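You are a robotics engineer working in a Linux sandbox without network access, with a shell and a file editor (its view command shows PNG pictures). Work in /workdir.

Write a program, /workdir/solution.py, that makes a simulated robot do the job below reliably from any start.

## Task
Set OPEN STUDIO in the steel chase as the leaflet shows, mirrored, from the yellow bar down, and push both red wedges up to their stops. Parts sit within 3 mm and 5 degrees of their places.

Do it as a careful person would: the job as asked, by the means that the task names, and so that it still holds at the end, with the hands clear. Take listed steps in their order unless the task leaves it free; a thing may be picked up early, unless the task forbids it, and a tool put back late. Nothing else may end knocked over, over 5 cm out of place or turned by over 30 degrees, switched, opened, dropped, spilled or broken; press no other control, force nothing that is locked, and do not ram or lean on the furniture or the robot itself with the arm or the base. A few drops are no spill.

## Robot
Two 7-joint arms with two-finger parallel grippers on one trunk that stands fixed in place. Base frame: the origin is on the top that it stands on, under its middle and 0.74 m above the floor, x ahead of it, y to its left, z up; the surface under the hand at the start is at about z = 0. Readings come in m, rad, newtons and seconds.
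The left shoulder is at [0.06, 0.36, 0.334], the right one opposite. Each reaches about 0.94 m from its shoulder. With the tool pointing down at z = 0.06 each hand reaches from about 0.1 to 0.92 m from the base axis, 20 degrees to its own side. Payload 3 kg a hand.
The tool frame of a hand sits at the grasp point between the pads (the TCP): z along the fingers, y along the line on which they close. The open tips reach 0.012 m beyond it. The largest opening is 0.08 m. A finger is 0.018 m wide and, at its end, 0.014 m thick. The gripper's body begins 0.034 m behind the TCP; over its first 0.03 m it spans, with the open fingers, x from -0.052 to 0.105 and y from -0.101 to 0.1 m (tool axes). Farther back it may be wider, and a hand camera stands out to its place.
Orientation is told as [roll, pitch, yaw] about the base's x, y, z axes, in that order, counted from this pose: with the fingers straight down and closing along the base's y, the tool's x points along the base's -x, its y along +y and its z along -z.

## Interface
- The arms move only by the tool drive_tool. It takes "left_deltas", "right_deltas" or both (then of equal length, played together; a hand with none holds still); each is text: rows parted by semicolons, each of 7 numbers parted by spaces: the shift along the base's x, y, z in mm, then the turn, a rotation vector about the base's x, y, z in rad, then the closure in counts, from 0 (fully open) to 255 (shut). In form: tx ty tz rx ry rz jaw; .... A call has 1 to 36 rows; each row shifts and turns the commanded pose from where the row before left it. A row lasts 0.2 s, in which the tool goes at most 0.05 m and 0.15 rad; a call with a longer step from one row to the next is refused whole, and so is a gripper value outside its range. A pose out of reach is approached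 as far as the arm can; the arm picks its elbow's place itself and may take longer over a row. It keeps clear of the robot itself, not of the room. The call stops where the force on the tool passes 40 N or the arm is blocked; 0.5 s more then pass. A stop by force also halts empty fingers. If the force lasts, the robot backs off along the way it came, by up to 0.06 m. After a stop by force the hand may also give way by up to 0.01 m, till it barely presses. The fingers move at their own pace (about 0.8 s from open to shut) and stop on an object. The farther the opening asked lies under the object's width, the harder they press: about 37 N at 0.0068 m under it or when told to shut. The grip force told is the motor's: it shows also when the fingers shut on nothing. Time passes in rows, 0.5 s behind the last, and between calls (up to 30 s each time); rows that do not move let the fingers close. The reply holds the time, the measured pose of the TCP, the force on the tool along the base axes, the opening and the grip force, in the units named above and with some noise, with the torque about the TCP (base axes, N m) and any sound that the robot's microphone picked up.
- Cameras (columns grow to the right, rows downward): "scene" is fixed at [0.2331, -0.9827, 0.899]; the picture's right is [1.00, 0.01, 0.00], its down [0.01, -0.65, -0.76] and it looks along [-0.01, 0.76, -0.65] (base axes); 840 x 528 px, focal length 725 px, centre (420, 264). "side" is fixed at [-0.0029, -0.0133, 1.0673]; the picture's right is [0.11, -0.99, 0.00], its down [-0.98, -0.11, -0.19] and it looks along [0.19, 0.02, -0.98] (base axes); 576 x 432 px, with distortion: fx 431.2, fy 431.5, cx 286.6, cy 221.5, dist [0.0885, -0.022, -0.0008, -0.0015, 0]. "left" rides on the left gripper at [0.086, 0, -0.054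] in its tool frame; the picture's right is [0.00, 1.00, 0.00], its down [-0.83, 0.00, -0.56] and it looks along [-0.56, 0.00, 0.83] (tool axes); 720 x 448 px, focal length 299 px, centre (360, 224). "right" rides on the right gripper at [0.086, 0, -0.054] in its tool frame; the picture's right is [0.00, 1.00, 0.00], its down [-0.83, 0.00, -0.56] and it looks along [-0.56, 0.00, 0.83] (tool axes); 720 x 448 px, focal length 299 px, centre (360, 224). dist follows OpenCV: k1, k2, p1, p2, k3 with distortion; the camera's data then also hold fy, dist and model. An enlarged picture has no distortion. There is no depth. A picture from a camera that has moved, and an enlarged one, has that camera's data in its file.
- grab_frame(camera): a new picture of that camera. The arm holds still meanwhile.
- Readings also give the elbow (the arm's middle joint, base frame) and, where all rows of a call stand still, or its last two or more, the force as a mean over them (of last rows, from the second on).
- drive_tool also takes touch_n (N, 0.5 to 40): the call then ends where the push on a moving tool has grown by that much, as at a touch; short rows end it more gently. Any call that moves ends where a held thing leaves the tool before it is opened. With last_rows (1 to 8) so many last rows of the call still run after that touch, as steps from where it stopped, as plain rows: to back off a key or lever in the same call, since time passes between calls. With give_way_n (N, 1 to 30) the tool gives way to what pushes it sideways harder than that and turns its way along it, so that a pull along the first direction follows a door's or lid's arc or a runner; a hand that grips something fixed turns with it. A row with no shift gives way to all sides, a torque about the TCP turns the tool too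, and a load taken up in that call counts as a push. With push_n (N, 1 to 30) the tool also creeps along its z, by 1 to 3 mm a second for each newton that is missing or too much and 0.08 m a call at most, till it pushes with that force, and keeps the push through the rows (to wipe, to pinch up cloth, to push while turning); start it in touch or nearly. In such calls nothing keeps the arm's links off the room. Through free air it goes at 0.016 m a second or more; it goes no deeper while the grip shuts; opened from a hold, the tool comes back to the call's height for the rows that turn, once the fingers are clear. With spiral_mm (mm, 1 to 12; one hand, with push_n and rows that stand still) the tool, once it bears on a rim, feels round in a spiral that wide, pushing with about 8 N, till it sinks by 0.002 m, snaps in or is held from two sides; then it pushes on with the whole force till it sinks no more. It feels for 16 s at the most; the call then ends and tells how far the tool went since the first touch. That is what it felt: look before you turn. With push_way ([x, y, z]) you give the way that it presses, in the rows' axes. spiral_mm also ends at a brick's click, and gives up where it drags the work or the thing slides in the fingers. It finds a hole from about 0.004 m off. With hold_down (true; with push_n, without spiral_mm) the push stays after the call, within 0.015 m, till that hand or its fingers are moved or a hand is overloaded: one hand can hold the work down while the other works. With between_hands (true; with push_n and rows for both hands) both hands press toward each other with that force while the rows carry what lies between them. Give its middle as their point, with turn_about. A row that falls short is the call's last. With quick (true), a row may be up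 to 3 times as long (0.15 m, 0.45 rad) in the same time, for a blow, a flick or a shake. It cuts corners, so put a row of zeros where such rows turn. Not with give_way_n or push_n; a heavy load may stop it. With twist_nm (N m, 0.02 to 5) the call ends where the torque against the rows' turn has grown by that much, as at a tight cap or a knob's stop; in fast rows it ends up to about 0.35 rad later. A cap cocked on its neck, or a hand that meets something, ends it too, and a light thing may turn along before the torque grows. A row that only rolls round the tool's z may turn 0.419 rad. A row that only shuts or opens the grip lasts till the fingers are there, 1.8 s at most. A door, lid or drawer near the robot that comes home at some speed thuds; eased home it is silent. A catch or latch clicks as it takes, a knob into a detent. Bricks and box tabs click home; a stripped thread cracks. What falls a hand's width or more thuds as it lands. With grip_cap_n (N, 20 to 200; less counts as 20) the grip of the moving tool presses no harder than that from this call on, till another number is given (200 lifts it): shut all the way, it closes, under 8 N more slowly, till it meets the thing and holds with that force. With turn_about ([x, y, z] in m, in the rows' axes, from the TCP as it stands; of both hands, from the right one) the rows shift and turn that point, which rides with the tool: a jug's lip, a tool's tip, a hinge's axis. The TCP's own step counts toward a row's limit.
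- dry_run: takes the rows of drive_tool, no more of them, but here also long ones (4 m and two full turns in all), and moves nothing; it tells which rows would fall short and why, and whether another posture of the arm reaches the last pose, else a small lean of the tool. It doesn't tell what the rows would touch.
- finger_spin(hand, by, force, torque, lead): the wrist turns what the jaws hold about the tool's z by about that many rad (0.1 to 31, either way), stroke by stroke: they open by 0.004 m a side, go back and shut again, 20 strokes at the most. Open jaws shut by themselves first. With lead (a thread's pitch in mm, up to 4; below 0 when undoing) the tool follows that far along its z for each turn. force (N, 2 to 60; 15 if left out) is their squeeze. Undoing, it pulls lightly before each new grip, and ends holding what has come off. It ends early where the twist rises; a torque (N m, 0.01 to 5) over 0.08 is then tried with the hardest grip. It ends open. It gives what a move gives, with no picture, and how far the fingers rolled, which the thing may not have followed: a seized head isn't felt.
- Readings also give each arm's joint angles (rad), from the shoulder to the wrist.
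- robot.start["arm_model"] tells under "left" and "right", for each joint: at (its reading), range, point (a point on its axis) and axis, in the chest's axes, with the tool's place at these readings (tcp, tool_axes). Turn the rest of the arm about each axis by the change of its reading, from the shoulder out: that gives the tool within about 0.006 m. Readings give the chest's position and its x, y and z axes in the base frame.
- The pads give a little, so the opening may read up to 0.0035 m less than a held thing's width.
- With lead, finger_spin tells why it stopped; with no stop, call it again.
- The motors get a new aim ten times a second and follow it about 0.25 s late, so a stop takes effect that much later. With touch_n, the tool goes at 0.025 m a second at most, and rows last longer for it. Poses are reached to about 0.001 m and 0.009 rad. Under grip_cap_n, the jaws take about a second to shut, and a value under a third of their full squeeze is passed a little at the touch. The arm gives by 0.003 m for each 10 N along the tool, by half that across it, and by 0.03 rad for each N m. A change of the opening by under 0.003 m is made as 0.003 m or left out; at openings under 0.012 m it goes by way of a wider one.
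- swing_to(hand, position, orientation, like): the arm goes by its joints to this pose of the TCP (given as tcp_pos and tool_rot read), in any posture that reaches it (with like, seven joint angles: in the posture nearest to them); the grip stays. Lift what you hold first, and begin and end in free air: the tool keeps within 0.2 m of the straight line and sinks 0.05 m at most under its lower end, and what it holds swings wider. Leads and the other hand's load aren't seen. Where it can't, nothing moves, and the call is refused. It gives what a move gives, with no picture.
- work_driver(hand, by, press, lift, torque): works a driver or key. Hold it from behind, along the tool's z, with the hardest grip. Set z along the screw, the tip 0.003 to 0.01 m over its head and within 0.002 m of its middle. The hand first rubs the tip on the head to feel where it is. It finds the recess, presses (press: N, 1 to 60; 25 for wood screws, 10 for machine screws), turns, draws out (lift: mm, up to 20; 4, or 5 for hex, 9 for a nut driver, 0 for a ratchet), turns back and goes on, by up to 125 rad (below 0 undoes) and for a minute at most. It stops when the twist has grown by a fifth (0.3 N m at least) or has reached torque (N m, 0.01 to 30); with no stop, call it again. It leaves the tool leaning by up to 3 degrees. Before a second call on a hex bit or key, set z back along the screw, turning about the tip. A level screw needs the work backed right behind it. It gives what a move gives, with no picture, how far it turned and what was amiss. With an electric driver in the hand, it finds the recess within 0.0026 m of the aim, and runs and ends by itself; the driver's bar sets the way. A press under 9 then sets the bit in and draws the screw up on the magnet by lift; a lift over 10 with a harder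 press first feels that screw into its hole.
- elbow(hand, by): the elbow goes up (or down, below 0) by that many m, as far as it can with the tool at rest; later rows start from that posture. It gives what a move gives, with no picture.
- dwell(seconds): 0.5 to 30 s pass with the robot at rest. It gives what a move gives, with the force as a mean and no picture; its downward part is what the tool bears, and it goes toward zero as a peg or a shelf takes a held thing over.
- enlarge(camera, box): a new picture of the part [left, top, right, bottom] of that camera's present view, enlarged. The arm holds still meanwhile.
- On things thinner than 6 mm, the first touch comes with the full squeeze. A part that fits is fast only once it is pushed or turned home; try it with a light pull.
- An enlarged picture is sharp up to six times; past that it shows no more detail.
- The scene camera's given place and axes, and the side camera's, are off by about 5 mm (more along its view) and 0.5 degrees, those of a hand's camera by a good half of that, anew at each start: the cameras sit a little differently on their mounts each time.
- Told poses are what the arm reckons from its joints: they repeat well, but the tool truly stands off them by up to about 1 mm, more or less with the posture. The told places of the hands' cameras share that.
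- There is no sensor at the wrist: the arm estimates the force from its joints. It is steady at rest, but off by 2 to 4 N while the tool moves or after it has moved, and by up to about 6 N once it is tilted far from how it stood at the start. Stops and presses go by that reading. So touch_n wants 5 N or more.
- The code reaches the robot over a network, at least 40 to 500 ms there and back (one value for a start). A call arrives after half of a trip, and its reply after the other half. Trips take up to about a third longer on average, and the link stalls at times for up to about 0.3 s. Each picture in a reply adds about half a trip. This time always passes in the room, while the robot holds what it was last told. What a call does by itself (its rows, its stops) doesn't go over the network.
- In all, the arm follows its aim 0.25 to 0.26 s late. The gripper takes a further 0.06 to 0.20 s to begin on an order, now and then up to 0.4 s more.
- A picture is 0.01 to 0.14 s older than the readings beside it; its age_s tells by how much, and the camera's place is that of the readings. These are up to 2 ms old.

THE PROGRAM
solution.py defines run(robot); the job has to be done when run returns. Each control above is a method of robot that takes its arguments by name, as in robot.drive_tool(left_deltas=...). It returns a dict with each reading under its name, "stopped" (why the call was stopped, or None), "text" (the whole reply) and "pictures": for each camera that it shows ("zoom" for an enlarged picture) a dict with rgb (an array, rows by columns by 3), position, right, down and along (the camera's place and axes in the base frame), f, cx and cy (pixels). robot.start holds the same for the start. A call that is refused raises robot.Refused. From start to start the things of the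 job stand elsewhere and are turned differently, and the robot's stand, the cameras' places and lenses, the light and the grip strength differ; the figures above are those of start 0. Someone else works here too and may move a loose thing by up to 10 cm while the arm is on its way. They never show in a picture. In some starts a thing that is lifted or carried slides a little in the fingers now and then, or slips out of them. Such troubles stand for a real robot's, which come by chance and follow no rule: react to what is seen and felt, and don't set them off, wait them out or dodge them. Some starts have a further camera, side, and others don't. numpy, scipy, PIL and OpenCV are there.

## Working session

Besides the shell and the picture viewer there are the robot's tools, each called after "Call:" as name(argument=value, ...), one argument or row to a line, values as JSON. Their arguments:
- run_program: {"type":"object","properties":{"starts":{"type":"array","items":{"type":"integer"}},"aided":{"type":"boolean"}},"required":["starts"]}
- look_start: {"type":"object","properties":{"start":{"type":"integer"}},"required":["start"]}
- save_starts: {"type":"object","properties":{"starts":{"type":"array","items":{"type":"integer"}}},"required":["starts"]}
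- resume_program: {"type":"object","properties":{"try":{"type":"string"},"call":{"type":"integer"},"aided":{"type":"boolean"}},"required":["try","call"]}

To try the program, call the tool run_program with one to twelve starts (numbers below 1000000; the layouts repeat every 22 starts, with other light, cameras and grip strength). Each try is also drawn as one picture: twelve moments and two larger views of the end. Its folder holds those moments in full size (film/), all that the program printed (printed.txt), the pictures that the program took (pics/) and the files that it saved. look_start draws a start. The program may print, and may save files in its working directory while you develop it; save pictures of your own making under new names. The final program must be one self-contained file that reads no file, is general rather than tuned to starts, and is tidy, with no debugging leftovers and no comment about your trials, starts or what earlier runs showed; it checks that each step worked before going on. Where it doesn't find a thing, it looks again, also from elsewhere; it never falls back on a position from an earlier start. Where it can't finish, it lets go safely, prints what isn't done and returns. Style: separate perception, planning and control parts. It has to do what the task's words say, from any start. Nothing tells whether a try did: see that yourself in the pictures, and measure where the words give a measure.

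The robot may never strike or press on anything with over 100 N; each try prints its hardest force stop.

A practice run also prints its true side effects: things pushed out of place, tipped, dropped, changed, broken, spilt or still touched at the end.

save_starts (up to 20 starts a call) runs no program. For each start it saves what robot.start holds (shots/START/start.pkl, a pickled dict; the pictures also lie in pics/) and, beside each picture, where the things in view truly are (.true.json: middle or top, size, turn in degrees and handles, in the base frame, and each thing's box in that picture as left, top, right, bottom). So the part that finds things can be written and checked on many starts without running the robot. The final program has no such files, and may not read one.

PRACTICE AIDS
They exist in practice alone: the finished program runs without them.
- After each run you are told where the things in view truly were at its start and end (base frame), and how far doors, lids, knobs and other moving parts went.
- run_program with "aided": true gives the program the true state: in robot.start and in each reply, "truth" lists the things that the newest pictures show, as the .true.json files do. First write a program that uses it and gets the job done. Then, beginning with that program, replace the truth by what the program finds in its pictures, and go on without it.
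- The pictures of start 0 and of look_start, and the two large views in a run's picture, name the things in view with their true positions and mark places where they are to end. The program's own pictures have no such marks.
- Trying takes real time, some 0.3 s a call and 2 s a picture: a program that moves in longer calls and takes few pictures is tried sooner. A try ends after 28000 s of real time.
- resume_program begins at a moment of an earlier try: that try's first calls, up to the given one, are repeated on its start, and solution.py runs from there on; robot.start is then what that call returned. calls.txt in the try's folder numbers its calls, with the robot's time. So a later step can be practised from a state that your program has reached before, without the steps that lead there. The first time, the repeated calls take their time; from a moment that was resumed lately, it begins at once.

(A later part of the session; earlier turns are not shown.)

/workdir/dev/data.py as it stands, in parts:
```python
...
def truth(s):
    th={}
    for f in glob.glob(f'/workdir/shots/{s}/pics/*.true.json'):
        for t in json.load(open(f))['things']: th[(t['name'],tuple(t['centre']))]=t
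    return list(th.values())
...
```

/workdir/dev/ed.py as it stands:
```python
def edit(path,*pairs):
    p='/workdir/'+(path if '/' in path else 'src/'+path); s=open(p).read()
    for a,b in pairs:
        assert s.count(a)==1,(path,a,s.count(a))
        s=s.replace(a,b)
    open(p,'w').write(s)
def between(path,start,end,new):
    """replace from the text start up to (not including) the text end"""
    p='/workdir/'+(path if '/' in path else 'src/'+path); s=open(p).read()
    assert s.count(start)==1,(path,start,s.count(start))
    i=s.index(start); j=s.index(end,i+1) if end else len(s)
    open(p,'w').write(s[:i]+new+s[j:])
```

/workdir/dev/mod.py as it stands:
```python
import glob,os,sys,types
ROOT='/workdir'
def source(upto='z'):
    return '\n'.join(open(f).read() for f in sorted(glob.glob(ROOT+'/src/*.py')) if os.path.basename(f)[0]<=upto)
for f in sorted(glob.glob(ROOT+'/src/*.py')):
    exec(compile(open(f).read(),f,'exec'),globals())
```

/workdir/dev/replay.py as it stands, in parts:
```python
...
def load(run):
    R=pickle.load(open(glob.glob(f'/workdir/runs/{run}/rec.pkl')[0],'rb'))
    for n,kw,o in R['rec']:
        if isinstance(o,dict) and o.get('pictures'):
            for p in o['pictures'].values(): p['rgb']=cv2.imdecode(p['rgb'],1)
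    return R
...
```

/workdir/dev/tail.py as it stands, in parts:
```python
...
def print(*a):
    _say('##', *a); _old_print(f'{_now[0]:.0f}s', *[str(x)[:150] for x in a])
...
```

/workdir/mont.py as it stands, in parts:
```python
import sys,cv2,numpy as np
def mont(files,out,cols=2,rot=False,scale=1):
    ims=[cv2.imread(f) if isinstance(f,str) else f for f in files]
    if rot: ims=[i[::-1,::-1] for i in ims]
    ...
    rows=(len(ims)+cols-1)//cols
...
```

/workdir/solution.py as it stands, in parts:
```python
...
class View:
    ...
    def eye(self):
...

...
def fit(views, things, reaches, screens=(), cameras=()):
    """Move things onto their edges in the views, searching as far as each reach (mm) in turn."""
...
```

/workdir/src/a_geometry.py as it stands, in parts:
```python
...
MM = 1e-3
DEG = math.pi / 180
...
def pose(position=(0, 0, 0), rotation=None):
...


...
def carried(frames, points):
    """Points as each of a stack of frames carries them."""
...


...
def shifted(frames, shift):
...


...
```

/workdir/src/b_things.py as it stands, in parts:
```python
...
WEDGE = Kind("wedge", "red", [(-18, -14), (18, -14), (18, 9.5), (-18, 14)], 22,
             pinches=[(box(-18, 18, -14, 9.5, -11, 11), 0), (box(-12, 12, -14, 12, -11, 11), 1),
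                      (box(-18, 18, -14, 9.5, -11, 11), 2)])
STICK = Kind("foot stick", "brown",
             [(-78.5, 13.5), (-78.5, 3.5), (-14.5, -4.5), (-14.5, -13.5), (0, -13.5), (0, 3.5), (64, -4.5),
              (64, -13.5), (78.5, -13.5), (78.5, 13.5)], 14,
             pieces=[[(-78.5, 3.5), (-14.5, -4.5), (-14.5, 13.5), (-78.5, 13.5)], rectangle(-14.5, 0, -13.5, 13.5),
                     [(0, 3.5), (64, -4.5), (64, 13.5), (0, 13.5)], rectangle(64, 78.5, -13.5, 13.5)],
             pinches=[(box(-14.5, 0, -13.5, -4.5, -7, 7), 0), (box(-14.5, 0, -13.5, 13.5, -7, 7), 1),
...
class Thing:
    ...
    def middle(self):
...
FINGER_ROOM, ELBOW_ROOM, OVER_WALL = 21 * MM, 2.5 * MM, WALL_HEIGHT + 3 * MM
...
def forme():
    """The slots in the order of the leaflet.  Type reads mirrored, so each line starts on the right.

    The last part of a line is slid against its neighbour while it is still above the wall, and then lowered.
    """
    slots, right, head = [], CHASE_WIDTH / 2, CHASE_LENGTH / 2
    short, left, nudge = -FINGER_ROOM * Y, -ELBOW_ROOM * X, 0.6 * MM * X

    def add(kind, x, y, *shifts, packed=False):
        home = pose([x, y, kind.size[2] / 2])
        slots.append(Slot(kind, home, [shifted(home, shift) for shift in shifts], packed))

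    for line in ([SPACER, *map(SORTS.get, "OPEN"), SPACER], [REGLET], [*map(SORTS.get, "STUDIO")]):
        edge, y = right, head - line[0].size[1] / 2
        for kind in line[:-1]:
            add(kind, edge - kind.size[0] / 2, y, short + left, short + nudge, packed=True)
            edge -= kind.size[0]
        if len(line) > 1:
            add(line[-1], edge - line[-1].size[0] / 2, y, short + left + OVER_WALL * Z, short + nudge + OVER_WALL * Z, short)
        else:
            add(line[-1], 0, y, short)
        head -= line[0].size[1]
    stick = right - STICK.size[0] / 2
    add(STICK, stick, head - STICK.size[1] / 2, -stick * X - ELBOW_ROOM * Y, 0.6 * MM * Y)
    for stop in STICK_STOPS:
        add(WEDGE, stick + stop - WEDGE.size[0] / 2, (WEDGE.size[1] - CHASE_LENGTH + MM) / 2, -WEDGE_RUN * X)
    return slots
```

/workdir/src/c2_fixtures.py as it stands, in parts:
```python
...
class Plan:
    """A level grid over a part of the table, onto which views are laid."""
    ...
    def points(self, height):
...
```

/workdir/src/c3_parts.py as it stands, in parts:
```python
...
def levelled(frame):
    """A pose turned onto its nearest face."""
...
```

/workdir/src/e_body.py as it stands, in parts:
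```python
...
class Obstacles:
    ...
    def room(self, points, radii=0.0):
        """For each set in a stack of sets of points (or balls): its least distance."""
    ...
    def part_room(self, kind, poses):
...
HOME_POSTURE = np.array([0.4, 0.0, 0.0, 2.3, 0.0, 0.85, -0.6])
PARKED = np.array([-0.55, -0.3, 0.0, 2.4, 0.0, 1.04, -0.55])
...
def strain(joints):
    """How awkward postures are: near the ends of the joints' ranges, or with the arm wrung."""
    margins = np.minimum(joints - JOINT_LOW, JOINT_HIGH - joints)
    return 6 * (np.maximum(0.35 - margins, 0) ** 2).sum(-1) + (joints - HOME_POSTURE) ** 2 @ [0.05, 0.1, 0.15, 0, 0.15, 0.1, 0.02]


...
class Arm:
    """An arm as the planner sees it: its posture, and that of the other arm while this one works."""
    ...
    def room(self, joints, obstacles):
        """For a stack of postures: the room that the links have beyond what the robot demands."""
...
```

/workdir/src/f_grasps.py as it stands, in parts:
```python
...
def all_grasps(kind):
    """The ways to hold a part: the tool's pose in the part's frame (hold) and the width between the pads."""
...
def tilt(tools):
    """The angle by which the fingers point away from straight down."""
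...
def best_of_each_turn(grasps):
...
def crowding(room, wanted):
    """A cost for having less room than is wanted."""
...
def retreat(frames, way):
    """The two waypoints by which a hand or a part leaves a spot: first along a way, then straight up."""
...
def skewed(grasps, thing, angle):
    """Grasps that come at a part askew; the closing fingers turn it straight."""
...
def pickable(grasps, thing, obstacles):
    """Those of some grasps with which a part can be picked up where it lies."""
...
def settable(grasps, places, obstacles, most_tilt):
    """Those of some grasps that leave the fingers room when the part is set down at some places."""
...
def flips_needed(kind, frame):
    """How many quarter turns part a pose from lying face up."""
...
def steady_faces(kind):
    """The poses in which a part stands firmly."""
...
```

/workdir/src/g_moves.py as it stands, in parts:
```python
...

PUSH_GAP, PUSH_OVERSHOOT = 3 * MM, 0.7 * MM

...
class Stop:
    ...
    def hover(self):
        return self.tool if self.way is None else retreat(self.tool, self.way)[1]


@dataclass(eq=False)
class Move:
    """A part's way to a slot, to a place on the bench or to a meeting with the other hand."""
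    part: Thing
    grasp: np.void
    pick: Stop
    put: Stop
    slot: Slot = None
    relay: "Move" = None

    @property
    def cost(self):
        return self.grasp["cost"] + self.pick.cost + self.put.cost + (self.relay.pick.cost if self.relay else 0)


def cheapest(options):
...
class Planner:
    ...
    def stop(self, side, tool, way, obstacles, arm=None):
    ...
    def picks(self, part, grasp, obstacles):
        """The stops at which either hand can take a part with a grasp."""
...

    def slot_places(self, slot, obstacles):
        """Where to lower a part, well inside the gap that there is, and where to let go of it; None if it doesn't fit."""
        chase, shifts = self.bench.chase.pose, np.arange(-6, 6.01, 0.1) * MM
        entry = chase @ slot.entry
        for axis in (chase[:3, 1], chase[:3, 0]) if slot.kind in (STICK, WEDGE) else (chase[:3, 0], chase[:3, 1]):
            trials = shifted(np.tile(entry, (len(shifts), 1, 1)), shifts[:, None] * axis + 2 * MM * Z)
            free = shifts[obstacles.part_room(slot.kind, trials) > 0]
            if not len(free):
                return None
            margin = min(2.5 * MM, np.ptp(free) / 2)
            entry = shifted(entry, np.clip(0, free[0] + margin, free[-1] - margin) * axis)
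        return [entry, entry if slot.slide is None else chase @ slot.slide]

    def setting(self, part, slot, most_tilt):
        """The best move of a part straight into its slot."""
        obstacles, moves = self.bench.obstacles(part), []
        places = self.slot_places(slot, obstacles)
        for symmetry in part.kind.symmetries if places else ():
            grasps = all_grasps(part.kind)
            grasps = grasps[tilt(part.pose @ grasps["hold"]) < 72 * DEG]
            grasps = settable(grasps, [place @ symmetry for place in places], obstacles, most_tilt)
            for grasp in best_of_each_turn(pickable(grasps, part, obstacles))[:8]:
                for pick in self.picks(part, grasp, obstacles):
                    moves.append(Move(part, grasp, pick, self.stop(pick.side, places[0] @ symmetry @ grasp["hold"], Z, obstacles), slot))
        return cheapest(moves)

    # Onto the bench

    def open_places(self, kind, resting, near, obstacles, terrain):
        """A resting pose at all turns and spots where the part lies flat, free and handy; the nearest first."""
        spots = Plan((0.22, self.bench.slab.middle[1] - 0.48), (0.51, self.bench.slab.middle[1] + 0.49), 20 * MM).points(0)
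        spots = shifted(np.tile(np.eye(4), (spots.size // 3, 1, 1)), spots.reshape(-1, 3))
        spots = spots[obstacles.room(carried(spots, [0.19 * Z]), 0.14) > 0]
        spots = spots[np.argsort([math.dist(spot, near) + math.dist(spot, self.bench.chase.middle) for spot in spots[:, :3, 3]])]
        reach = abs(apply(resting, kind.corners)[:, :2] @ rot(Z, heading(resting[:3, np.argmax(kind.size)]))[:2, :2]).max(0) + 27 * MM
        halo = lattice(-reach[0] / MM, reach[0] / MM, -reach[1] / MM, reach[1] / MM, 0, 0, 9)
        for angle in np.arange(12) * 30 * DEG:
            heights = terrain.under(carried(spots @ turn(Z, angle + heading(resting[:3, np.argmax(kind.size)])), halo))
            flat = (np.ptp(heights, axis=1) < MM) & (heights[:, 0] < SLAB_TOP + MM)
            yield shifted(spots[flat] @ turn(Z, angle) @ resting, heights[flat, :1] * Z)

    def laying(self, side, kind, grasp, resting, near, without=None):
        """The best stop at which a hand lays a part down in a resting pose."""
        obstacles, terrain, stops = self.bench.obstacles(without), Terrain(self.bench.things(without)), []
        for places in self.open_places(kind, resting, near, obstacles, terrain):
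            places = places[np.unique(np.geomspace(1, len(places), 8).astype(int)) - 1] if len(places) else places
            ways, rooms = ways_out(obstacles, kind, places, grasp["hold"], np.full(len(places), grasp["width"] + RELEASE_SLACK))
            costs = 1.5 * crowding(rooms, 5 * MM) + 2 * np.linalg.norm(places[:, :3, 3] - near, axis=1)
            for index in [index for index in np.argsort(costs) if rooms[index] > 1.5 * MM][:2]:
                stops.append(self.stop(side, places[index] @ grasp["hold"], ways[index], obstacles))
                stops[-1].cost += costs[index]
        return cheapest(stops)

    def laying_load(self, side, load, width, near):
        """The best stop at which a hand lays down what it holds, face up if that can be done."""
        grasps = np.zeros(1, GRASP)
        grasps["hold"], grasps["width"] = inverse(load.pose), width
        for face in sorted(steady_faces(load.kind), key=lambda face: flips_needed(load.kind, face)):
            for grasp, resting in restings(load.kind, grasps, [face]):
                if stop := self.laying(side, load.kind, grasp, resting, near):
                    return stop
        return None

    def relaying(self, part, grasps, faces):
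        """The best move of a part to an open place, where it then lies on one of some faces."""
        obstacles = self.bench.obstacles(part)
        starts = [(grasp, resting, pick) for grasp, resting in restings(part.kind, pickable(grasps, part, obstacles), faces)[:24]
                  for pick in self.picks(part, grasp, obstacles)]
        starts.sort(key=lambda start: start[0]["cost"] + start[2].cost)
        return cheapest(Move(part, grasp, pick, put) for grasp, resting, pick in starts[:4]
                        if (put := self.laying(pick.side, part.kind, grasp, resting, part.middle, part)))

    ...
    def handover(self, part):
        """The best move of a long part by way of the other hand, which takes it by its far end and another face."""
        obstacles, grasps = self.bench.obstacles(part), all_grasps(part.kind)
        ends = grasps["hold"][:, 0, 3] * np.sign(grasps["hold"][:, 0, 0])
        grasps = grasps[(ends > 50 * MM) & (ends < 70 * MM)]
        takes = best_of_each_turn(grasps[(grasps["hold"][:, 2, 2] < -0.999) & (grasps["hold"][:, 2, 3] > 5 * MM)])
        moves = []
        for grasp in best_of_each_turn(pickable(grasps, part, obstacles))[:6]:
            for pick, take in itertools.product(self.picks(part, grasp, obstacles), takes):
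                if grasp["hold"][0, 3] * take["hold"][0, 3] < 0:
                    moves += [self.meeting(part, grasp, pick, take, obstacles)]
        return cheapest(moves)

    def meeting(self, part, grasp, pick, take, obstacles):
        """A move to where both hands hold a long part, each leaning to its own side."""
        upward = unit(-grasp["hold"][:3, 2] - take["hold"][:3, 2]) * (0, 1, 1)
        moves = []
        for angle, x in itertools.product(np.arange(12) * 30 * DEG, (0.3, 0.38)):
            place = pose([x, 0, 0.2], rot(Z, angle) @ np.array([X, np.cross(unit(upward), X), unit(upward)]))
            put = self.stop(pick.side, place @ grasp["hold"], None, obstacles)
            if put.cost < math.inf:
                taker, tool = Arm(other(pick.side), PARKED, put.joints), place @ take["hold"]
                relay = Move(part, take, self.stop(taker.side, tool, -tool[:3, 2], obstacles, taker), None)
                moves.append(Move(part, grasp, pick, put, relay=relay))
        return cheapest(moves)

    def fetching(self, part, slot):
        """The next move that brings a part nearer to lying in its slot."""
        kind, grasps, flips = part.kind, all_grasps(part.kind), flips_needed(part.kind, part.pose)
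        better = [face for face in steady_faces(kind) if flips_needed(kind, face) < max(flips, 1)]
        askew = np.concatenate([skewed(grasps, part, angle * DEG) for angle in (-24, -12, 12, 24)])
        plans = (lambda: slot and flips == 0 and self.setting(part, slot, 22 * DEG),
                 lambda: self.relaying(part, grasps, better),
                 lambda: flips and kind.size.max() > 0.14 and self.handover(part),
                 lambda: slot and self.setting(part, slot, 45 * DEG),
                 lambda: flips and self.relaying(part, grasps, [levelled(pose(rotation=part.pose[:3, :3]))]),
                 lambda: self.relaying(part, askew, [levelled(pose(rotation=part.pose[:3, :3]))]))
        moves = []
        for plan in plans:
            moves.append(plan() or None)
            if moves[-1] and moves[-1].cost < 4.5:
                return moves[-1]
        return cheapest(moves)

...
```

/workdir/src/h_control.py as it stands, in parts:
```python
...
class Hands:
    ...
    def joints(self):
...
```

View /workdir/runs/015_start13/film.png

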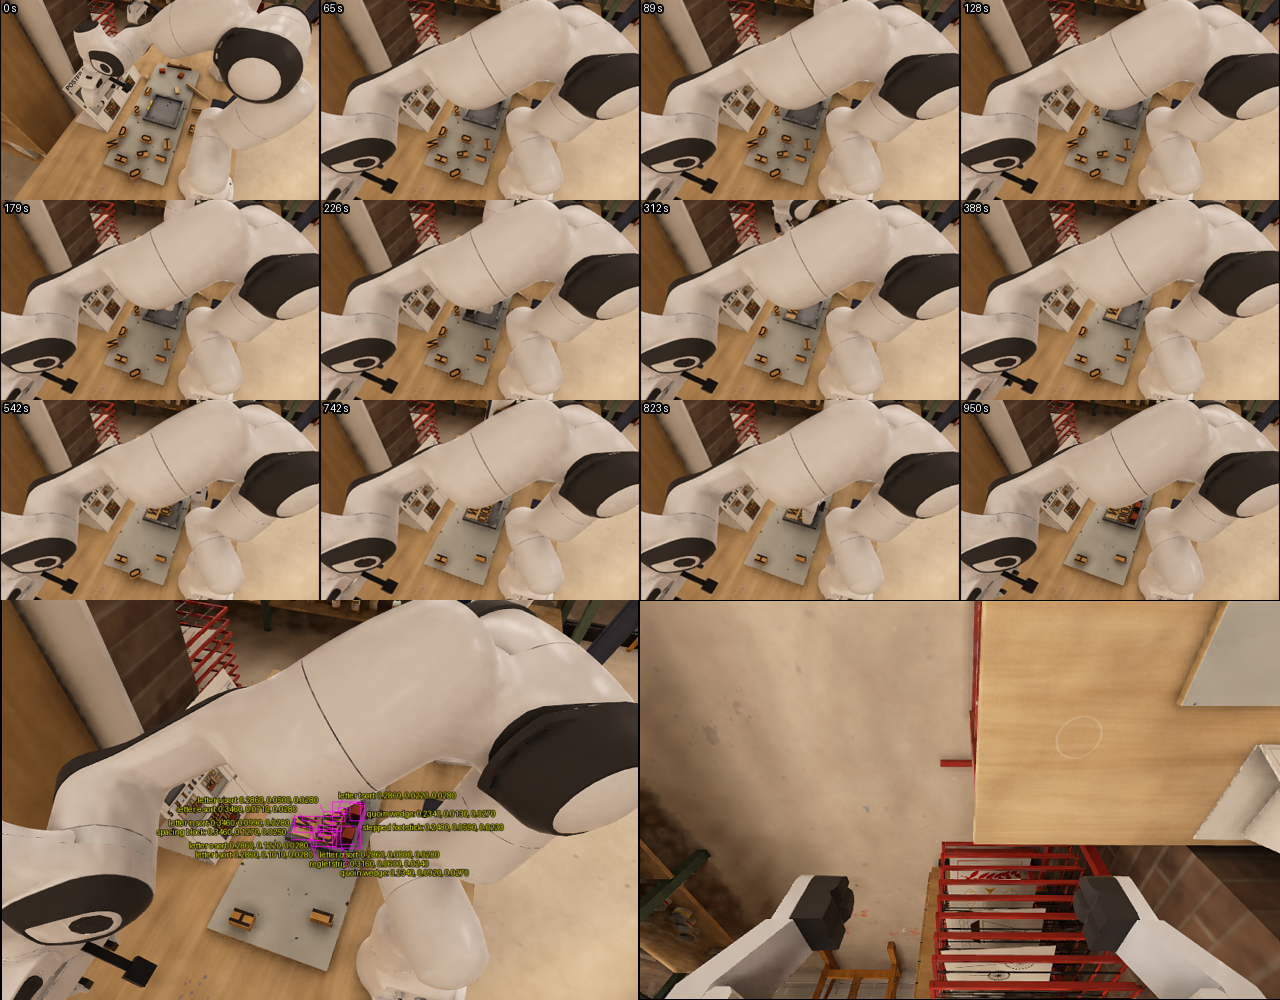

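```bash
cd /workdir; for s in 0 5 2; do echo "=== $s"; grep -v -E "picked|   push|  ->|in hand \[.{0,22}\]\[.{0,16}\] 0\.[789]" runs/015_start$s/trace.txt | grep -E "##|SURVEY|LOOKED|inspect|REPLAN|lay|relay|None|END" | cut -c1-150 | head -48; done
```

```text
=== 0
    40 c22  SURVEY wed wed P? E L N H U P O D O S I foo spa spa reg [-1.3 -0.9 -7.9 6.2 -6.3 -8.3] [-0.7 0.4 3.4 1.4 -0.7 -1.6]
    40 c22  inspect P [156 269 13] [1.0 -0.1 0.0]
   139 c61     refit O None [0.0 0.0 0.0]
   139 c61  ## Trouble: the O isn't where it was; trying again.
   148 c66  LOOKED lost: [] 
   148 c66  inspect O [484 689 18] [0.1 0.9 -0.3]
   170 c73  inspect O [598 -569 21] [-1.0 -0.0 0.0]
   170 c73  ## Trouble: there is no clear way for the left hand; trying again.
   170 c73  inspect O [598 -569 21] [-1.0 -0.0 0.0]
   170 c73  ## Trouble: there is no clear way for the left hand; trying again.
   170 c73  inspect O [598 -569 21] [-1.0 -0.0 0.0]
   170 c73  ## Trouble: there is no clear way for the left hand; trying again.
   170 c73  inspect O [598 -569 21] [-1.0 -0.0 0.0]
   170 c73  ## Trouble: there is no clear way for the left hand; trying again.
   170 c73  inspect O [598 -569 21] [-1.0 -0.0 0.0]
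   170 c73  ## Trouble: there is no clear way for the left hand; trying again.
   170 c73  inspect O [598 -569 21] [-1.0 -0.0 0.0]
   170 c73  ## Trouble: there is no clear way for the left hand; trying again.
   170 c73  inspect O [598 -569 21] [-1.0 -0.0 0.0]
   170 c73  ## Trouble: there is no clear way for the left hand; trying again.
   170 c73  inspect O [598 -569 21] [-1.0 -0.0 0.0]
   170 c73  ## Trouble: there is no clear way for the left hand; trying again.
   170 c73  inspect O [598 -569 21] [-1.0 -0.0 0.0]
   170 c73  ## Trouble: there is no clear way for the left hand; trying again.
   170 c73  inspect O [598 -569 21] [-1.0 -0.0 0.0]
   170 c73  ## Trouble: there is no clear way for the left hand; trying again.
   170 c73  inspect O [598 -569 21] [-1.0 -0.0 0.0]
   170 c73  ## Trouble: there is no clear way for the left hand; trying again.
   170 c73  inspect O [598 -569 21] [-1.0 -0.0 0.0]
   170 c73  ## Trouble: there is no clear way for the left hand; trying again.
   170 c73  inspect O [598 -569 21] [-1.0 -0.0 0.0]
   170 c73  ## Trouble: there is no clear way for the left hand; trying again.
   170 c73  inspect O [598 -569 21] [-1.0 -0.0 0.0]
   170 c73  ## Trouble: there is no clear way for the left hand; trying again.
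   170 c73  inspect O [598 -569 21] [-1.0 -0.0 0.0]
   170 c73  ## Trouble: there is no clear way for the left hand; trying again.
   170 c73  inspect O [598 -569 21] [-1.0 -0.0 0.0]
   170 c73  ## Trouble: there is no clear way for the left hand; trying again.
   170 c73  inspect O [598 -569 21] [-1.0 -0.0 0.0]
   170 c73  ## Trouble: there is no clear way for the left hand; trying again.
   170 c73  inspect O [598 -569 21] [-1.0 -0.0 0.0]
   170 c73  ## Trouble: there is no clear way for the left hand; trying again.
   170 c73  inspect O [598 -569 21] [-1.0 -0.0 0.0]
   170 c73  ## Trouble: there is no clear way for the left hand; trying again.
   170 c73  inspect O [598 -569 21] [-1.0 -0.0 0.0]
   170 c73  ## Trouble: there is no clear way for the left hand; trying again.
   170 c73  inspect O [598 -569 21] [-1.0 -0.0 0.0]
   170 c73  ## Trouble: there is no clear way for the left hand; trying again.
=== 5
    33 c22  SURVEY wed wed P S T O L E? D O U H N I foo spa spa reg [1.1 -2.3 -2.8 2.8 -3.6 0.8] [-1.3 2.7 5.1 2.7 -0.5 -0.1]
    33 c22  inspect E [224 158 23] [-0.0 0.0 1.0]
    69 c29     refit E None [0.0 0.0 0.0]
   233 c136 SURVEY wed wed S T L D O U H N I foo spa reg spa O P E [1.1 -2.3 -2.8 2.8 -3.6 0.8] [-1.3 2.7 5.1 2.7 -0.5 -0.1]
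   444 c268 PICK S [471 150 20] left lay cost 1.9 tilt 16/20 w28 [0.0 -22.3 8.2]
   743 c448 ## Trouble: the left hand was stopped: stopped in row 8 (left hand): the force on the tool changed by as much as was asked; the commanded 
   763 c460 LOOKED lost: [] 
   789 c475 ## Trouble: the right hand was stopped: stopped in row 7 (right hand): the force on the tool changed by as much as was asked; the commande
   807 c487 LOOKED lost: [] 
   830 c499 ## Trouble: the right hand was stopped: stopped in row 13 (right hand): the force on the tool changed by as much as was asked; the command
   852 c512 LOOKED lost: [] 
   872 c524 ## Trouble: the left hand was stopped: stopped in row 8 (left hand): the force on the tool changed by as much as was asked; the commanded 
   889 c536 LOOKED lost: [] 
   920 c554 ## Trouble: there is no room for the O; trying again.
   940 c566 LOOKED lost: [] 
   956 c575 ## Trouble: there is no room for the O; trying again.
   975 c587 LOOKED lost: [] 
   991 c596 ## Trouble: there is no room for the O; trying again.
  1011 c608 LOOKED lost: [] 
  1026 c617 ## Trouble: there is no room for the O; trying again.
  1047 c629 LOOKED lost: [] 
  1062 c638 ## Trouble: there is no room for the O; trying again.
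  1082 c650 LOOKED lost: [] 
  1098 c659 ## Trouble: there is no room for the O; trying again.
  1118 c671 LOOKED lost: [] 
  1134 c680 ## Trouble: there is no room for the O; trying again.
  1153 c692 LOOKED lost: [] 
  1169 c701 ## Trouble: there is no room for the O; trying again.
  1189 c713 LOOKED lost: [] 
  1205 c722 ## Trouble: there is no room for the O; trying again.
  1224 c734 LOOKED lost: [] 
  1240 c743 ## Trouble: there is no room for the O; trying again.
  1260 c755 LOOKED lost: [] 
  1275 c764 ## Trouble: there is no room for the O; trying again.
  1295 c776 LOOKED lost: [] 
  1311 c785 ## Trouble: there is no room for the O; trying again.
  1314 c786 ## Trouble: the left hand was stopped: stopped (left hand): the held thing left the tool; the commanded pose is now the measured one; tryi
  1320 c791 LOOKED lost: [] 
  1320 c791 inspect O [496 -632 25] [0.2 -1.0 -0.0]
  1340 c797    refit O None [0.0 0.0 0.0]
  1340 c797 inspect O [324 -611 20] [-0.4 -0.8 -0.3]
  1348 c802    refit O None [0.0 0.0 0.0]
  1348 c802 inspect O [390 -609 30] [-0.0 -0.9 -0.3]
  1355 c806    refit O None [0.0 0.0 0.0]
  1355 c806 inspect O [614 -621 19] [0.9 0.4 0.1]
  1366 c812    refit O None [0.0 0.0 0.0]
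  1366 c812 inspect O [301 653 25] [-1.0 -0.0 0.0]
  1375 c817    refit O None [0.0 0.0 0.0]
=== 2
    31 c22  SURVEY wed wed S E P T H O U L N O D I foo spa spa reg [1.3 -0.6 -2.5 -5.6 -7.2 7.2] [3.0 -0.8 -2.0 -5.3 -5.3 4.1]
   590 c352 PICK I [159 532 12] left lay cost 2.6 tilt 50/50 w12 [0.0 -2.1 10.8]
   616 c367 ## Trouble: the left hand was stopped: stopped in row 16 (left hand): the force on the tool changed by as much as was asked; the commanded
   624 c372 ## Trouble: the left hand was stopped: stopped in row 16 (left hand): the force on the tool changed by as much as was asked; the commanded
   641 c384 LOOKED lost: [] 
   654 c393 ## Trouble: a swing of the left arm was refused: it found no way there; nothing moved; trying again.
   671 c405 LOOKED lost: [] 
   682 c410    REPLAN 80.1
   682 c410 inspect I [400 299 24] [0.0 -0.0 1.0]
   755 c456 PICK O [317 512 24] left lay cost 1.9 tilt 20/20 w31 [0.0 -0.9 8.2]
   796 c483 ## Trouble: a swing of the left arm was refused: it found no way there; nothing moved; trying again.
   812 c495 LOOKED lost: [] 
   913 c559 ## Trouble: the right hand was stopped: stopped in row 5 (right hand): the held thing left the tool; the commanded pose is now the measure
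   920 c564 LOOKED lost: [] 
   920 c564 PICK wedge [522 -149 11] right lay cost 2.1 tilt 50/33 w26 [-2.1 -1.0 -9.0]
   954 c580 PICK wedge [383 -82 30] right lay cost 2.6 tilt 50/33 w26 [-1.8 -1.0 9.4]
  1046 c632 ## Trouble: a swing of the right arm was refused: it found no way there; nothing moved; trying again.
  1046 c636 ## Trouble: a swing of the right arm was refused: it found no way there; nothing moved; trying again.
  1046 c640 ## Trouble: a swing of the right arm was refused: it found no way there; nothing moved; trying again.
  1046 c644 ## Trouble: a swing of the right arm was refused: it found no way there; nothing moved; trying again.
  1046 c648 ## Trouble: a swing of the right arm was refused: it found no way there; nothing moved; trying again.
  1046 c652 ## Trouble: a swing of the right arm was refused: it found no way there; nothing moved; trying again.
  1046 c655 ## Trouble: a swing of the right arm was refused: it found no way there; nothing moved; trying again.
  1046 c659 ## Trouble: a swing of the right arm was refused: it found no way there; nothing moved; trying again.
  1046 c663 ## Trouble: a swing of the right arm was refused: it found no way there; nothing moved; trying again.
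  1046 c667 ## Trouble: a swing of the right arm was refused: it found no way there; nothing moved; trying again.
  1046 c671 ## Trouble: a swing of the right arm was refused: it found no way there; nothing moved; trying again.
  1046 c673 ## Trouble: a swing of the right arm was refused: it found no way there; nothing moved; trying again.
  1046 c677 ## Trouble: a swing of the right arm was refused: it found no way there; nothing moved; trying again.
  1046 c681 ## Trouble: a swing of the right arm was refused: it found no way there; nothing moved; trying again.
  1058 c684 ## Trouble: a swing of the right arm was refused: it found no way there; nothing moved; trying again.
  1061 c689 ## Trouble: a swing of the right arm was refused: it found no way there; nothing moved; trying again.
  1062 c694 ## Trouble: a swing of the right arm was refused: it found no way there; nothing moved; trying again.
  1064 c699 ## Trouble: a swing of the right arm was refused: it found no way there; nothing moved; trying again.
  1067 c707 ## Trouble: a swing of the right arm was refused: it found no way there; nothing moved; trying again.
  1069 c715 ## Trouble: a swing of the right arm was refused: it found no way there; nothing moved; trying again.
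  1072 c723 ## Trouble: a swing of the right arm was refused: it found no way there; nothing moved; trying again.
  1075 c733 ## Trouble: a swing of the right arm was refused: it found no way there; nothing moved; trying again.
  1078 c741 ## Trouble: a swing of the right arm was refused: it found no way there; nothing moved; trying again.
  1080 c749 ## Trouble: a swing of the right arm was refused: it found no way there; nothing moved; trying again.
  1084 c759 ## Trouble: a swing of the right arm was refused: it found no way there; nothing moved; trying again.
  1086 c767 ## Trouble: a swing of the right arm was refused: it found no way there; nothing moved; trying again.
  1089 c775 ## Trouble: a swing of the right arm was refused: it found no way there; nothing moved; trying again.
  1091 c783 ## Trouble: a swing of the right arm was refused: it found no way there; nothing moved; trying again.
  1094 c790 ## Trouble: a swing of the right arm was refused: it found no way there; nothing moved; trying again.
  1096 c797 ## Trouble: a swing of the right arm was refused: it found no way there; nothing moved; trying again.
  1099 c804 ## Trouble: a swing of the right arm was refused: it found no way there; nothing moved; trying again.
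  1102 c814 ## Trouble: a swing of the right arm was refused: it found no way there; nothing moved; trying again.
```

```bash
cd /workdir; sed -n 1,14p runs/015_start0/trace.txt | cut -c1-170; echo; grep -n "" runs/015_start5/trace.txt | sed -n 1,12p | cut -c1-170; echo ...; awk '$1>690 && $1<930' runs/015_start5/trace.txt | cut -c1-130; python3 - <<'E'
import sys; sys.path.insert(0,'/workdir/dev')
from data import *
lo=[];
for n in range(22):
    T=truth(n); 
    print(n, end=' ') if 0 else 0
    c=np.array([t['centre'] for t in T]); lo.append([c[:,0].min(),c[:,0].max(),c[:,1].min(),c[:,1].max()])
R=pickle.load(open('/workdir/dev/cal.pkl','rb'))
a=np.array(lo); sl=np.array([R[n]['slab'][:2,3] for n in range(22)])
print((a[:,:2]-sl[:,:1]).min(0),(a[:,:2]-sl[:,:1]).max(0),(a[:,2:]-sl[:,1:]).min(0),(a[:,2:]-sl[:,1:]).max(0), sl[:,1].min(), sl[:,1].max())
E
```

```text
    40 c22  SURVEY wed wed P? E L N H U P O D O S I foo spa spa reg [-1.3 -0.9 -7.9 6.2 -6.3 -8.3] [-0.7 0.4 3.4 1.4 -0.7 -1.6]
    40 c22  inspect P [156 269 13] [1.0 -0.1 0.0]
    76 c27     refit T e0.85 f0.99 l0.42 lean 0 [-1.1 0.3 0.3]
    76 c27     -> T [155 269 13] [-1.0 0.1 -0.0] True
    76 c27  PICK spacing block [398 -68 20] left set cost 1.1 tilt 0/0 w50 [-3.6 0.0 -8.7]
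    83 c30     refit spa e0.95 f0.99 l0.00 lean 0 [0.3 -0.0 -0.2]
    94 c35     picked 49.3
    95 c37     in hand [-1.1 0.0 -0.2][0.1 0.5 -0.1] 0.75
   107 c43    push spa y [-1.0 -19.0] -0.7
   122 c51       -> [-1.3 0.1] 0.1 chase [296.9 61.0 16.0]
   122 c51    push spa x [-1.3 0.1] 0.1
   134 c58       -> [0.5 -0.1] 0.4 chase [296.6 60.9 16.3]
   134 c58  PICK O [438 163 25] left set cost 0.5 tilt 0/0 w50 [-0.0 0.0 4.9]
   139 c61     refit O None [0.0 0.0 0.0]

1:    33 c22  SURVEY wed wed P S T O L E? D O U H N I foo spa spa reg [1.1 -2.3 -2.8 2.8 -3.6 0.8] [-1.3 2.7 5.1 2.7 -0.5 -0.1]
2:    33 c22  inspect E [224 158 23] [-0.0 0.0 1.0]
3:    69 c29     refit E None [0.0 0.0 0.0]
4:    69 c29     -> E [224 158 23] [-0.0 0.0 1.0] False
5:    69 c29  PICK spacing block [336 -167 20] left set cost 1.2 tilt 0/0 w50 [3.6 0.0 -8.7]
6:    74 c32     refit spa e0.93 f0.95 l0.00 lean 0 [0.8 0.7 -0.1]
7:    83 c37     picked 49.2
8:    85 c39     in hand [-1.2 0.1 -0.4][-0.0 -1.3 0.0] 0.89
9:    95 c45    push spa y [-0.5 -21.1] -0.1
10:   107 c53       -> [-0.9 -0.3] -0.2 chase [294.5 10.7 15.7]
11:   107 c53  PICK O [454 337 23] left set cost 0.7 tilt 0/0 w50 [-0.0 0.0 8.4]
12:   112 c56     refit O e0.83 f0.89 l0.68 lean 0 [0.6 -0.2 -0.1]
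...
   696 c419    picked 10.8
   700 c421    in hand [0.7 1.3 0.2][0.5 -0.1 -0.4] 0.71
   707 c424    STOP drive_tool stopped in row 4 (left hand): the force on the tool changed by as much as was asked; the commanded 
   710 c427   push I y [-1.0 -20.8] 0.2
   722 c435      -> [-0.6 0.3] -0.0 chase [295.0 11.1 15.2]
   722 c435 PICK O [378 158 23] left set cost 0.9 tilt 0/0 w50 [0.0 0.0 4.9]
   726 c438    refit O e0.83 f0.94 l0.71 lean 0 [1.0 -0.1 -0.3]
   735 c443    picked 49.2
   737 c445    in hand [0.6 -0.8 -1.8][-0.1 0.2 -0.1] 0.77
   742 c447    STOP drive_tool stopped in row 8 (left hand): the force on the tool changed by as much as was asked; the commanded 
   743 c448 ## Trouble: the left hand was stopped: stopped in row 8 (left hand): the force on the tool changed by as much as was a
   746 c450    in hand [0.1 0.4 -0.0][0.0 -0.2 0.1] 0.76
   753 c452    STOP drive_tool stopped in row 17 (left hand): the force on the tool changed by as much as was asked; the commanded
   756 c455    refit O e0.82 f0.87 l0.68 lean 0 [0.3 -1.0 0.0]
   763 c460 LOOKED lost: [] 
   763 c460 PICK O [279 172 23] right set cost 1.7 tilt 0/0 w50 [-0.0 0.0 4.9]
   774 c465    refit O e0.78 f0.95 l0.74 lean 0 [0.1 -0.7 -0.1]
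   783 c470    picked 49.6
   784 c472    in hand [0.5 0.2 -1.0][-0.1 -0.2 -0.0] 0.80
   788 c474    STOP drive_tool stopped in row 7 (right hand): the force on the tool changed by as much as was asked; the commanded
   789 c475 ## Trouble: the right hand was stopped: stopped in row 7 (right hand): the force on the tool changed by as much as was
   791 c477    in hand [0.5 -0.0 -0.6][-0.1 -0.0 -0.0] 0.80
   799 c482    refit O e0.77 f0.94 l0.72 lean 0 [-0.5 0.5 0.0]
   807 c487 LOOKED lost: [] 
   807 c487 PICK O [240 152 23] right set cost 1.4 tilt 0/0 w50 [-0.0 0.0 4.9]
   809 c489    refit O e0.78 f0.94 l0.70 lean 0 [0.7 -0.7 -0.1]
   818 c494    picked 49.2
   823 c496    in hand [1.8 -0.3 -1.9][0.0 -0.4 -0.2] 0.78
   828 c498    STOP drive_tool stopped in row 13 (right hand): the force on the tool changed by as much as was asked; the commande
   830 c499 ## Trouble: the right hand was stopped: stopped in row 13 (right hand): the force on the tool changed by as much as wa
   832 c501    in hand [0.2 0.2 0.1][-0.0 0.2 -0.0] 0.74
   838 c503    STOP drive_tool stopped in row 17 (right hand): the force on the tool changed by as much as was asked; the commande
   840 c506    refit O e0.76 f0.87 l0.70 lean 0 [-0.2 -1.1 0.0]
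   852 c512 LOOKED lost: [] 
   852 c512 PICK O [239 151 23] left set cost 2.8 tilt 20/20 w50 [0.9 0.0 8.2]
   856 c514    refit O e0.83 f0.87 l0.80 lean 0 [0.3 -1.6 -0.2]
   865 c519    picked 49.2
   866 c521    in hand [0.3 0.1 -0.7][-0.2 0.2 0.2] 0.85
   870 c523    STOP drive_tool stopped in row 8 (left hand): the force on the tool changed by as much as was asked; the commanded 
   872 c524 ## Trouble: the left hand was stopped: stopped in row 8 (left hand): the force on the tool changed by as much as was a
   873 c526    in hand [-0.3 0.1 -0.4][-0.0 -0.1 0.0] 0.84
   879 c528    STOP drive_tool stopped in row 17 (left hand): the force on the tool changed by as much as was asked; the commanded
   882 c531    refit O e0.84 f0.86 l0.80 lean 0 [-0.2 -0.0 0.0]
   889 c536    refit I e0.84 f0.38 l0.40 lean 0 [-0.1 3.0 -0.7]
   889 c536 LOOKED lost: [] 
   889 c536   push I x [-1.5 -0.1] 0.7
   902 c544      -> [-1.9 0.9] -0.0 chase [294.1 11.0 15.8]
   902 c544 PICK O [260 151 23] left set cost 2.7 tilt 10/10 w50 [0.5 0.0 8.3]
   908 c547    refit O e0.84 f0.89 l0.77 lean 0 [-0.1 -2.1 -0.1]
   916 c552    picked 49.2
   920 c554    in hand [-0.9 1.5 -1.5][0.1 0.5 0.1] 0.79
   920 c554 ## Trouble: there is no room for the O; trying again.
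   925 c556    in hand [1.8 -0.3 0.3][0.2 -0.3 -0.2] 0.78
[-0.21  0.14] [-0.14  0.17] [-0.39  0.33] [-0.33  0.39] -0.14013626246551558 0.16125749398292857
```

```bash
cd /workdir; cat > /tmp/e1.py <<'E'
import sys; sys.path.insert(0,'/workdir/dev')
from ed import edit, between
edit('b_things.py',("short + nudge + OVER_WALL * Z, short)","short + nudge + OVER_WALL * Z, short - nudge)"))
edit('e_body.py',('''    return 6 * (np.maximum(0.35 - margins, 0) ** 2).sum(-1) + (joints - HOME_POSTURE) ** 2 @ [0.05, 0.1, 0.15, 0, 0.15, 0.1, 0.02]''',
'''    return (6 * (np.maximum(0.35 - margins, 0) ** 2).sum(-1) + np.clip(0.3 - joints[..., 5], 0, 0.5)
            + (joints - HOME_POSTURE) ** 2 @ [0.05, 0.1, 0.15, 0, 0.15, 0.1, 0.02])'''))
between('g_moves.py','    def slot_places(','    # Onto the bench','''    def slot_places(self, slot, obstacles):
        """A part's path into its slot, begun well inside the gap that there is; None if it doesn't fit."""
        chase, shifts = self.bench.chase.pose, np.arange(-6, 6.01, 0.1) * MM
        entry, *others = [chase @ place for place in slot.path]
        for axis in (chase[:3, 1], chase[:3, 0]) if slot.kind in (STICK, WEDGE) else (chase[:3, 0], chase[:3, 1]):
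            trials = shifted(np.tile(entry, (len(shifts), 1, 1)), shifts[:, None] * axis + 2 * MM * Z)
            free = shifts[obstacles.part_room(slot.kind, trials) > -0.6 * MM]
            if not len(free):
                return None
            margin = min(3 * MM, np.ptp(free) / 2)
            entry = shifted(entry, np.clip(0, free[0] + margin, free[-1] - margin) * axis)
        return [entry, *others]

    def setting(self, part, slot, most_tilt):
        """The best move of a part straight into its slot."""
        obstacles, moves = self.bench.obstacles(part), []
        places = self.slot_places(slot, obstacles)
        for symmetry in part.kind.symmetries if places else ():
            grasps = all_grasps(part.kind)
            grasps = grasps[tilt(part.pose @ grasps["hold"]) < 72 * DEG]
            grasps = settable(grasps, [place @ symmetry for place in places], obstacles, most_tilt)
            for grasp in best_of_each_turn(pickable(grasps, part, obstacles))[:8]:
                for pick in self.picks(part, grasp, obstacles):
                    put = self.stop(pick.side, places[0] @ symmetry @ grasp["hold"], Z, obstacles, pick.arm)
                    moves.append(Move(part, grasp, pick, put, slot))
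        return cheapest(moves)

''')
edit('g_moves.py',
('''        return self.tool if self.way is None else retreat(self.tool, self.way)[1]
''','''        return self.tool if self.way is None else retreat(self.tool, self.way)[1]

    @property
    def arm(self):
        return Arm(self.side, self.joints, PARKED)
'''),
('PUSH_GAP, PUSH_OVERSHOOT = 3 * MM, 0.7 * MM','PUSH_GAP, PUSH_OVERSHOOT = 3 * MM, 1.0 * MM'),
('''    relay: "Move" = None

    @property
    def cost(self):
        return self.grasp["cost"] + self.pick.cost + self.put.cost + (self.relay.pick.cost if self.relay else 0)
''','''    relay: "Move" = None
    detour: float = 0

    @property
    def cost(self):
        return self.grasp["cost"] + self.pick.cost + self.put.cost + self.detour + (self.relay.pick.cost if self.relay else 0)
'''),
('''    def open_places(self, kind, resting, near, obstacles, terrain):
        """A resting pose at all turns and spots where the part lies flat, free and handy; the nearest first."""
        spots = Plan((0.22, self.bench.slab.middle[1] - 0.48), (0.51, self.bench.slab.middle[1] + 0.49), 20 * MM).points(0)
        spots = shifted(np.tile(np.eye(4), (spots.size // 3, 1, 1)), spots.reshape(-1, 3))
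        spots = spots[obstacles.room(carried(spots, [0.19 * Z]), 0.14) > 0]
        spots = spots[np.argsort([math.dist(spot, near) + math.dist(spot, self.bench.chase.middle) for spot in spots[:, :3, 3]])]
''','''    def remoteness(self, places, near):
        """A cost for laying a part far from where it is now, or from the chase."""
        return sum(weight * np.linalg.norm(places[:, :2, 3] - point[:2], axis=1) for weight, point in ((0.7, near), (2, self.bench.chase.middle)))

    def open_places(self, kind, resting, near, obstacles, terrain):
        """A resting pose at all turns and spots where the part lies flat, free and handy; the nearest first."""
        spots = Plan((0.22, self.bench.slab.middle[1] - 0.46), (0.51, self.bench.slab.middle[1] + 0.47), 20 * MM).points(0)
        spots = shifted(np.tile(np.eye(4), (spots.size // 3, 1, 1)), spots.reshape(-1, 3))
        spots = spots[obstacles.room(carried(spots, [0.19 * Z]), 0.14) > 0]
        spots = spots[np.argsort(self.remoteness(spots, near))]
'''),
('''    def laying(self, side, kind, grasp, resting, near, without=None):
        """The best stop at which a hand lays a part down in a resting pose."""
''','''    def laying(self, arm, kind, grasp, resting, near, without=None):
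        """The best stop at which an arm lays a part down in a resting pose."""
'''),
('''1.5 * crowding(rooms, 5 * MM) + 2 * np.linalg.norm(places[:, :3, 3] - near, axis=1)''','''1.5 * crowding(rooms, 5 * MM) + self.remoteness(places, near) - 0.3'''),
('''stops.append(self.stop(side, places[index] @ grasp["hold"], ways[index], obstacles))''','''stops.append(self.stop(arm.side, places[index] @ grasp["hold"], ways[index], obstacles, arm))'''),
('''if stop := self.laying(side, load.kind, grasp, resting, near):''','''if stop := self.laying(self.arms[side], load.kind, grasp, resting, near):'''),
('''    def relaying(self, part, grasps, faces):
        """The best move of a part to an open place, where it then lies on one of some faces."""
''','''    def relaying(self, part, grasps, faces, detour=0):
        """The best move of a part to an open place, where it then lies on one of some faces."""
'''),
('''        return cheapest(Move(part, grasp, pick, put) for grasp, resting, pick in starts[:4]
                        if (put := self.laying(pick.side, part.kind, grasp, resting, part.middle, part)))''',
'''        return cheapest(Move(part, grasp, pick, put, detour=detour) for grasp, resting, pick in starts[:4]
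                        if (put := self.laying(pick.arm, part.kind, grasp, resting, part.middle, part)))'''),
('''            put = self.stop(pick.side, place @ grasp["hold"], None, obstacles)''','''            put = self.stop(pick.side, place @ grasp["hold"], None, obstacles, pick.arm)'''),
)
between('g_moves.py','    def fetching(','        moves = []\n        for plan in plans','''    def fetching(self, part, slot, detours):
        """The next move that brings a part nearer to lying in its slot.

        A move that only shifts the part is a detour; these grow dearer with the number made before.
        """
        kind, grasps, flips = part.kind, all_grasps(part.kind), flips_needed(part.kind, part.pose)
        better = [face for face in steady_faces(kind) if flips_needed(kind, face) < flips]
        same, detour = [levelled(pose(rotation=part.pose[:3, :3]))], 1 + 2.5 * detours
        plans = (lambda: slot and not flips and self.setting(part, slot, 22 * DEG),
                 lambda: flips and self.relaying(part, grasps, better),
                 lambda: flips and kind.size.max() > 0.14 and self.handover(part),
                 lambda: not flips and self.relaying(part, grasps, same, detour),
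                 lambda: slot and self.setting(part, slot, 45 * DEG),
                 lambda: flips and self.relaying(part, grasps, same, detour),
                 lambda: self.relaying(part, np.concatenate([skewed(grasps, part, angle * DEG) for angle in (-24, -12, 12, 24)]), same, detour))
''')
E
python3 /tmp/e1.py; grep -n "def flips_needed" -A4 src/f_grasps.py
```

```text
106:def flips_needed(kind, frame):
107-    """How many quarter turns part a pose from lying face up."""
108-    return round(1 - max((levelled(frame) @ symmetry)[2, 2] for symmetry in kind.symmetries))
109-
110-
```

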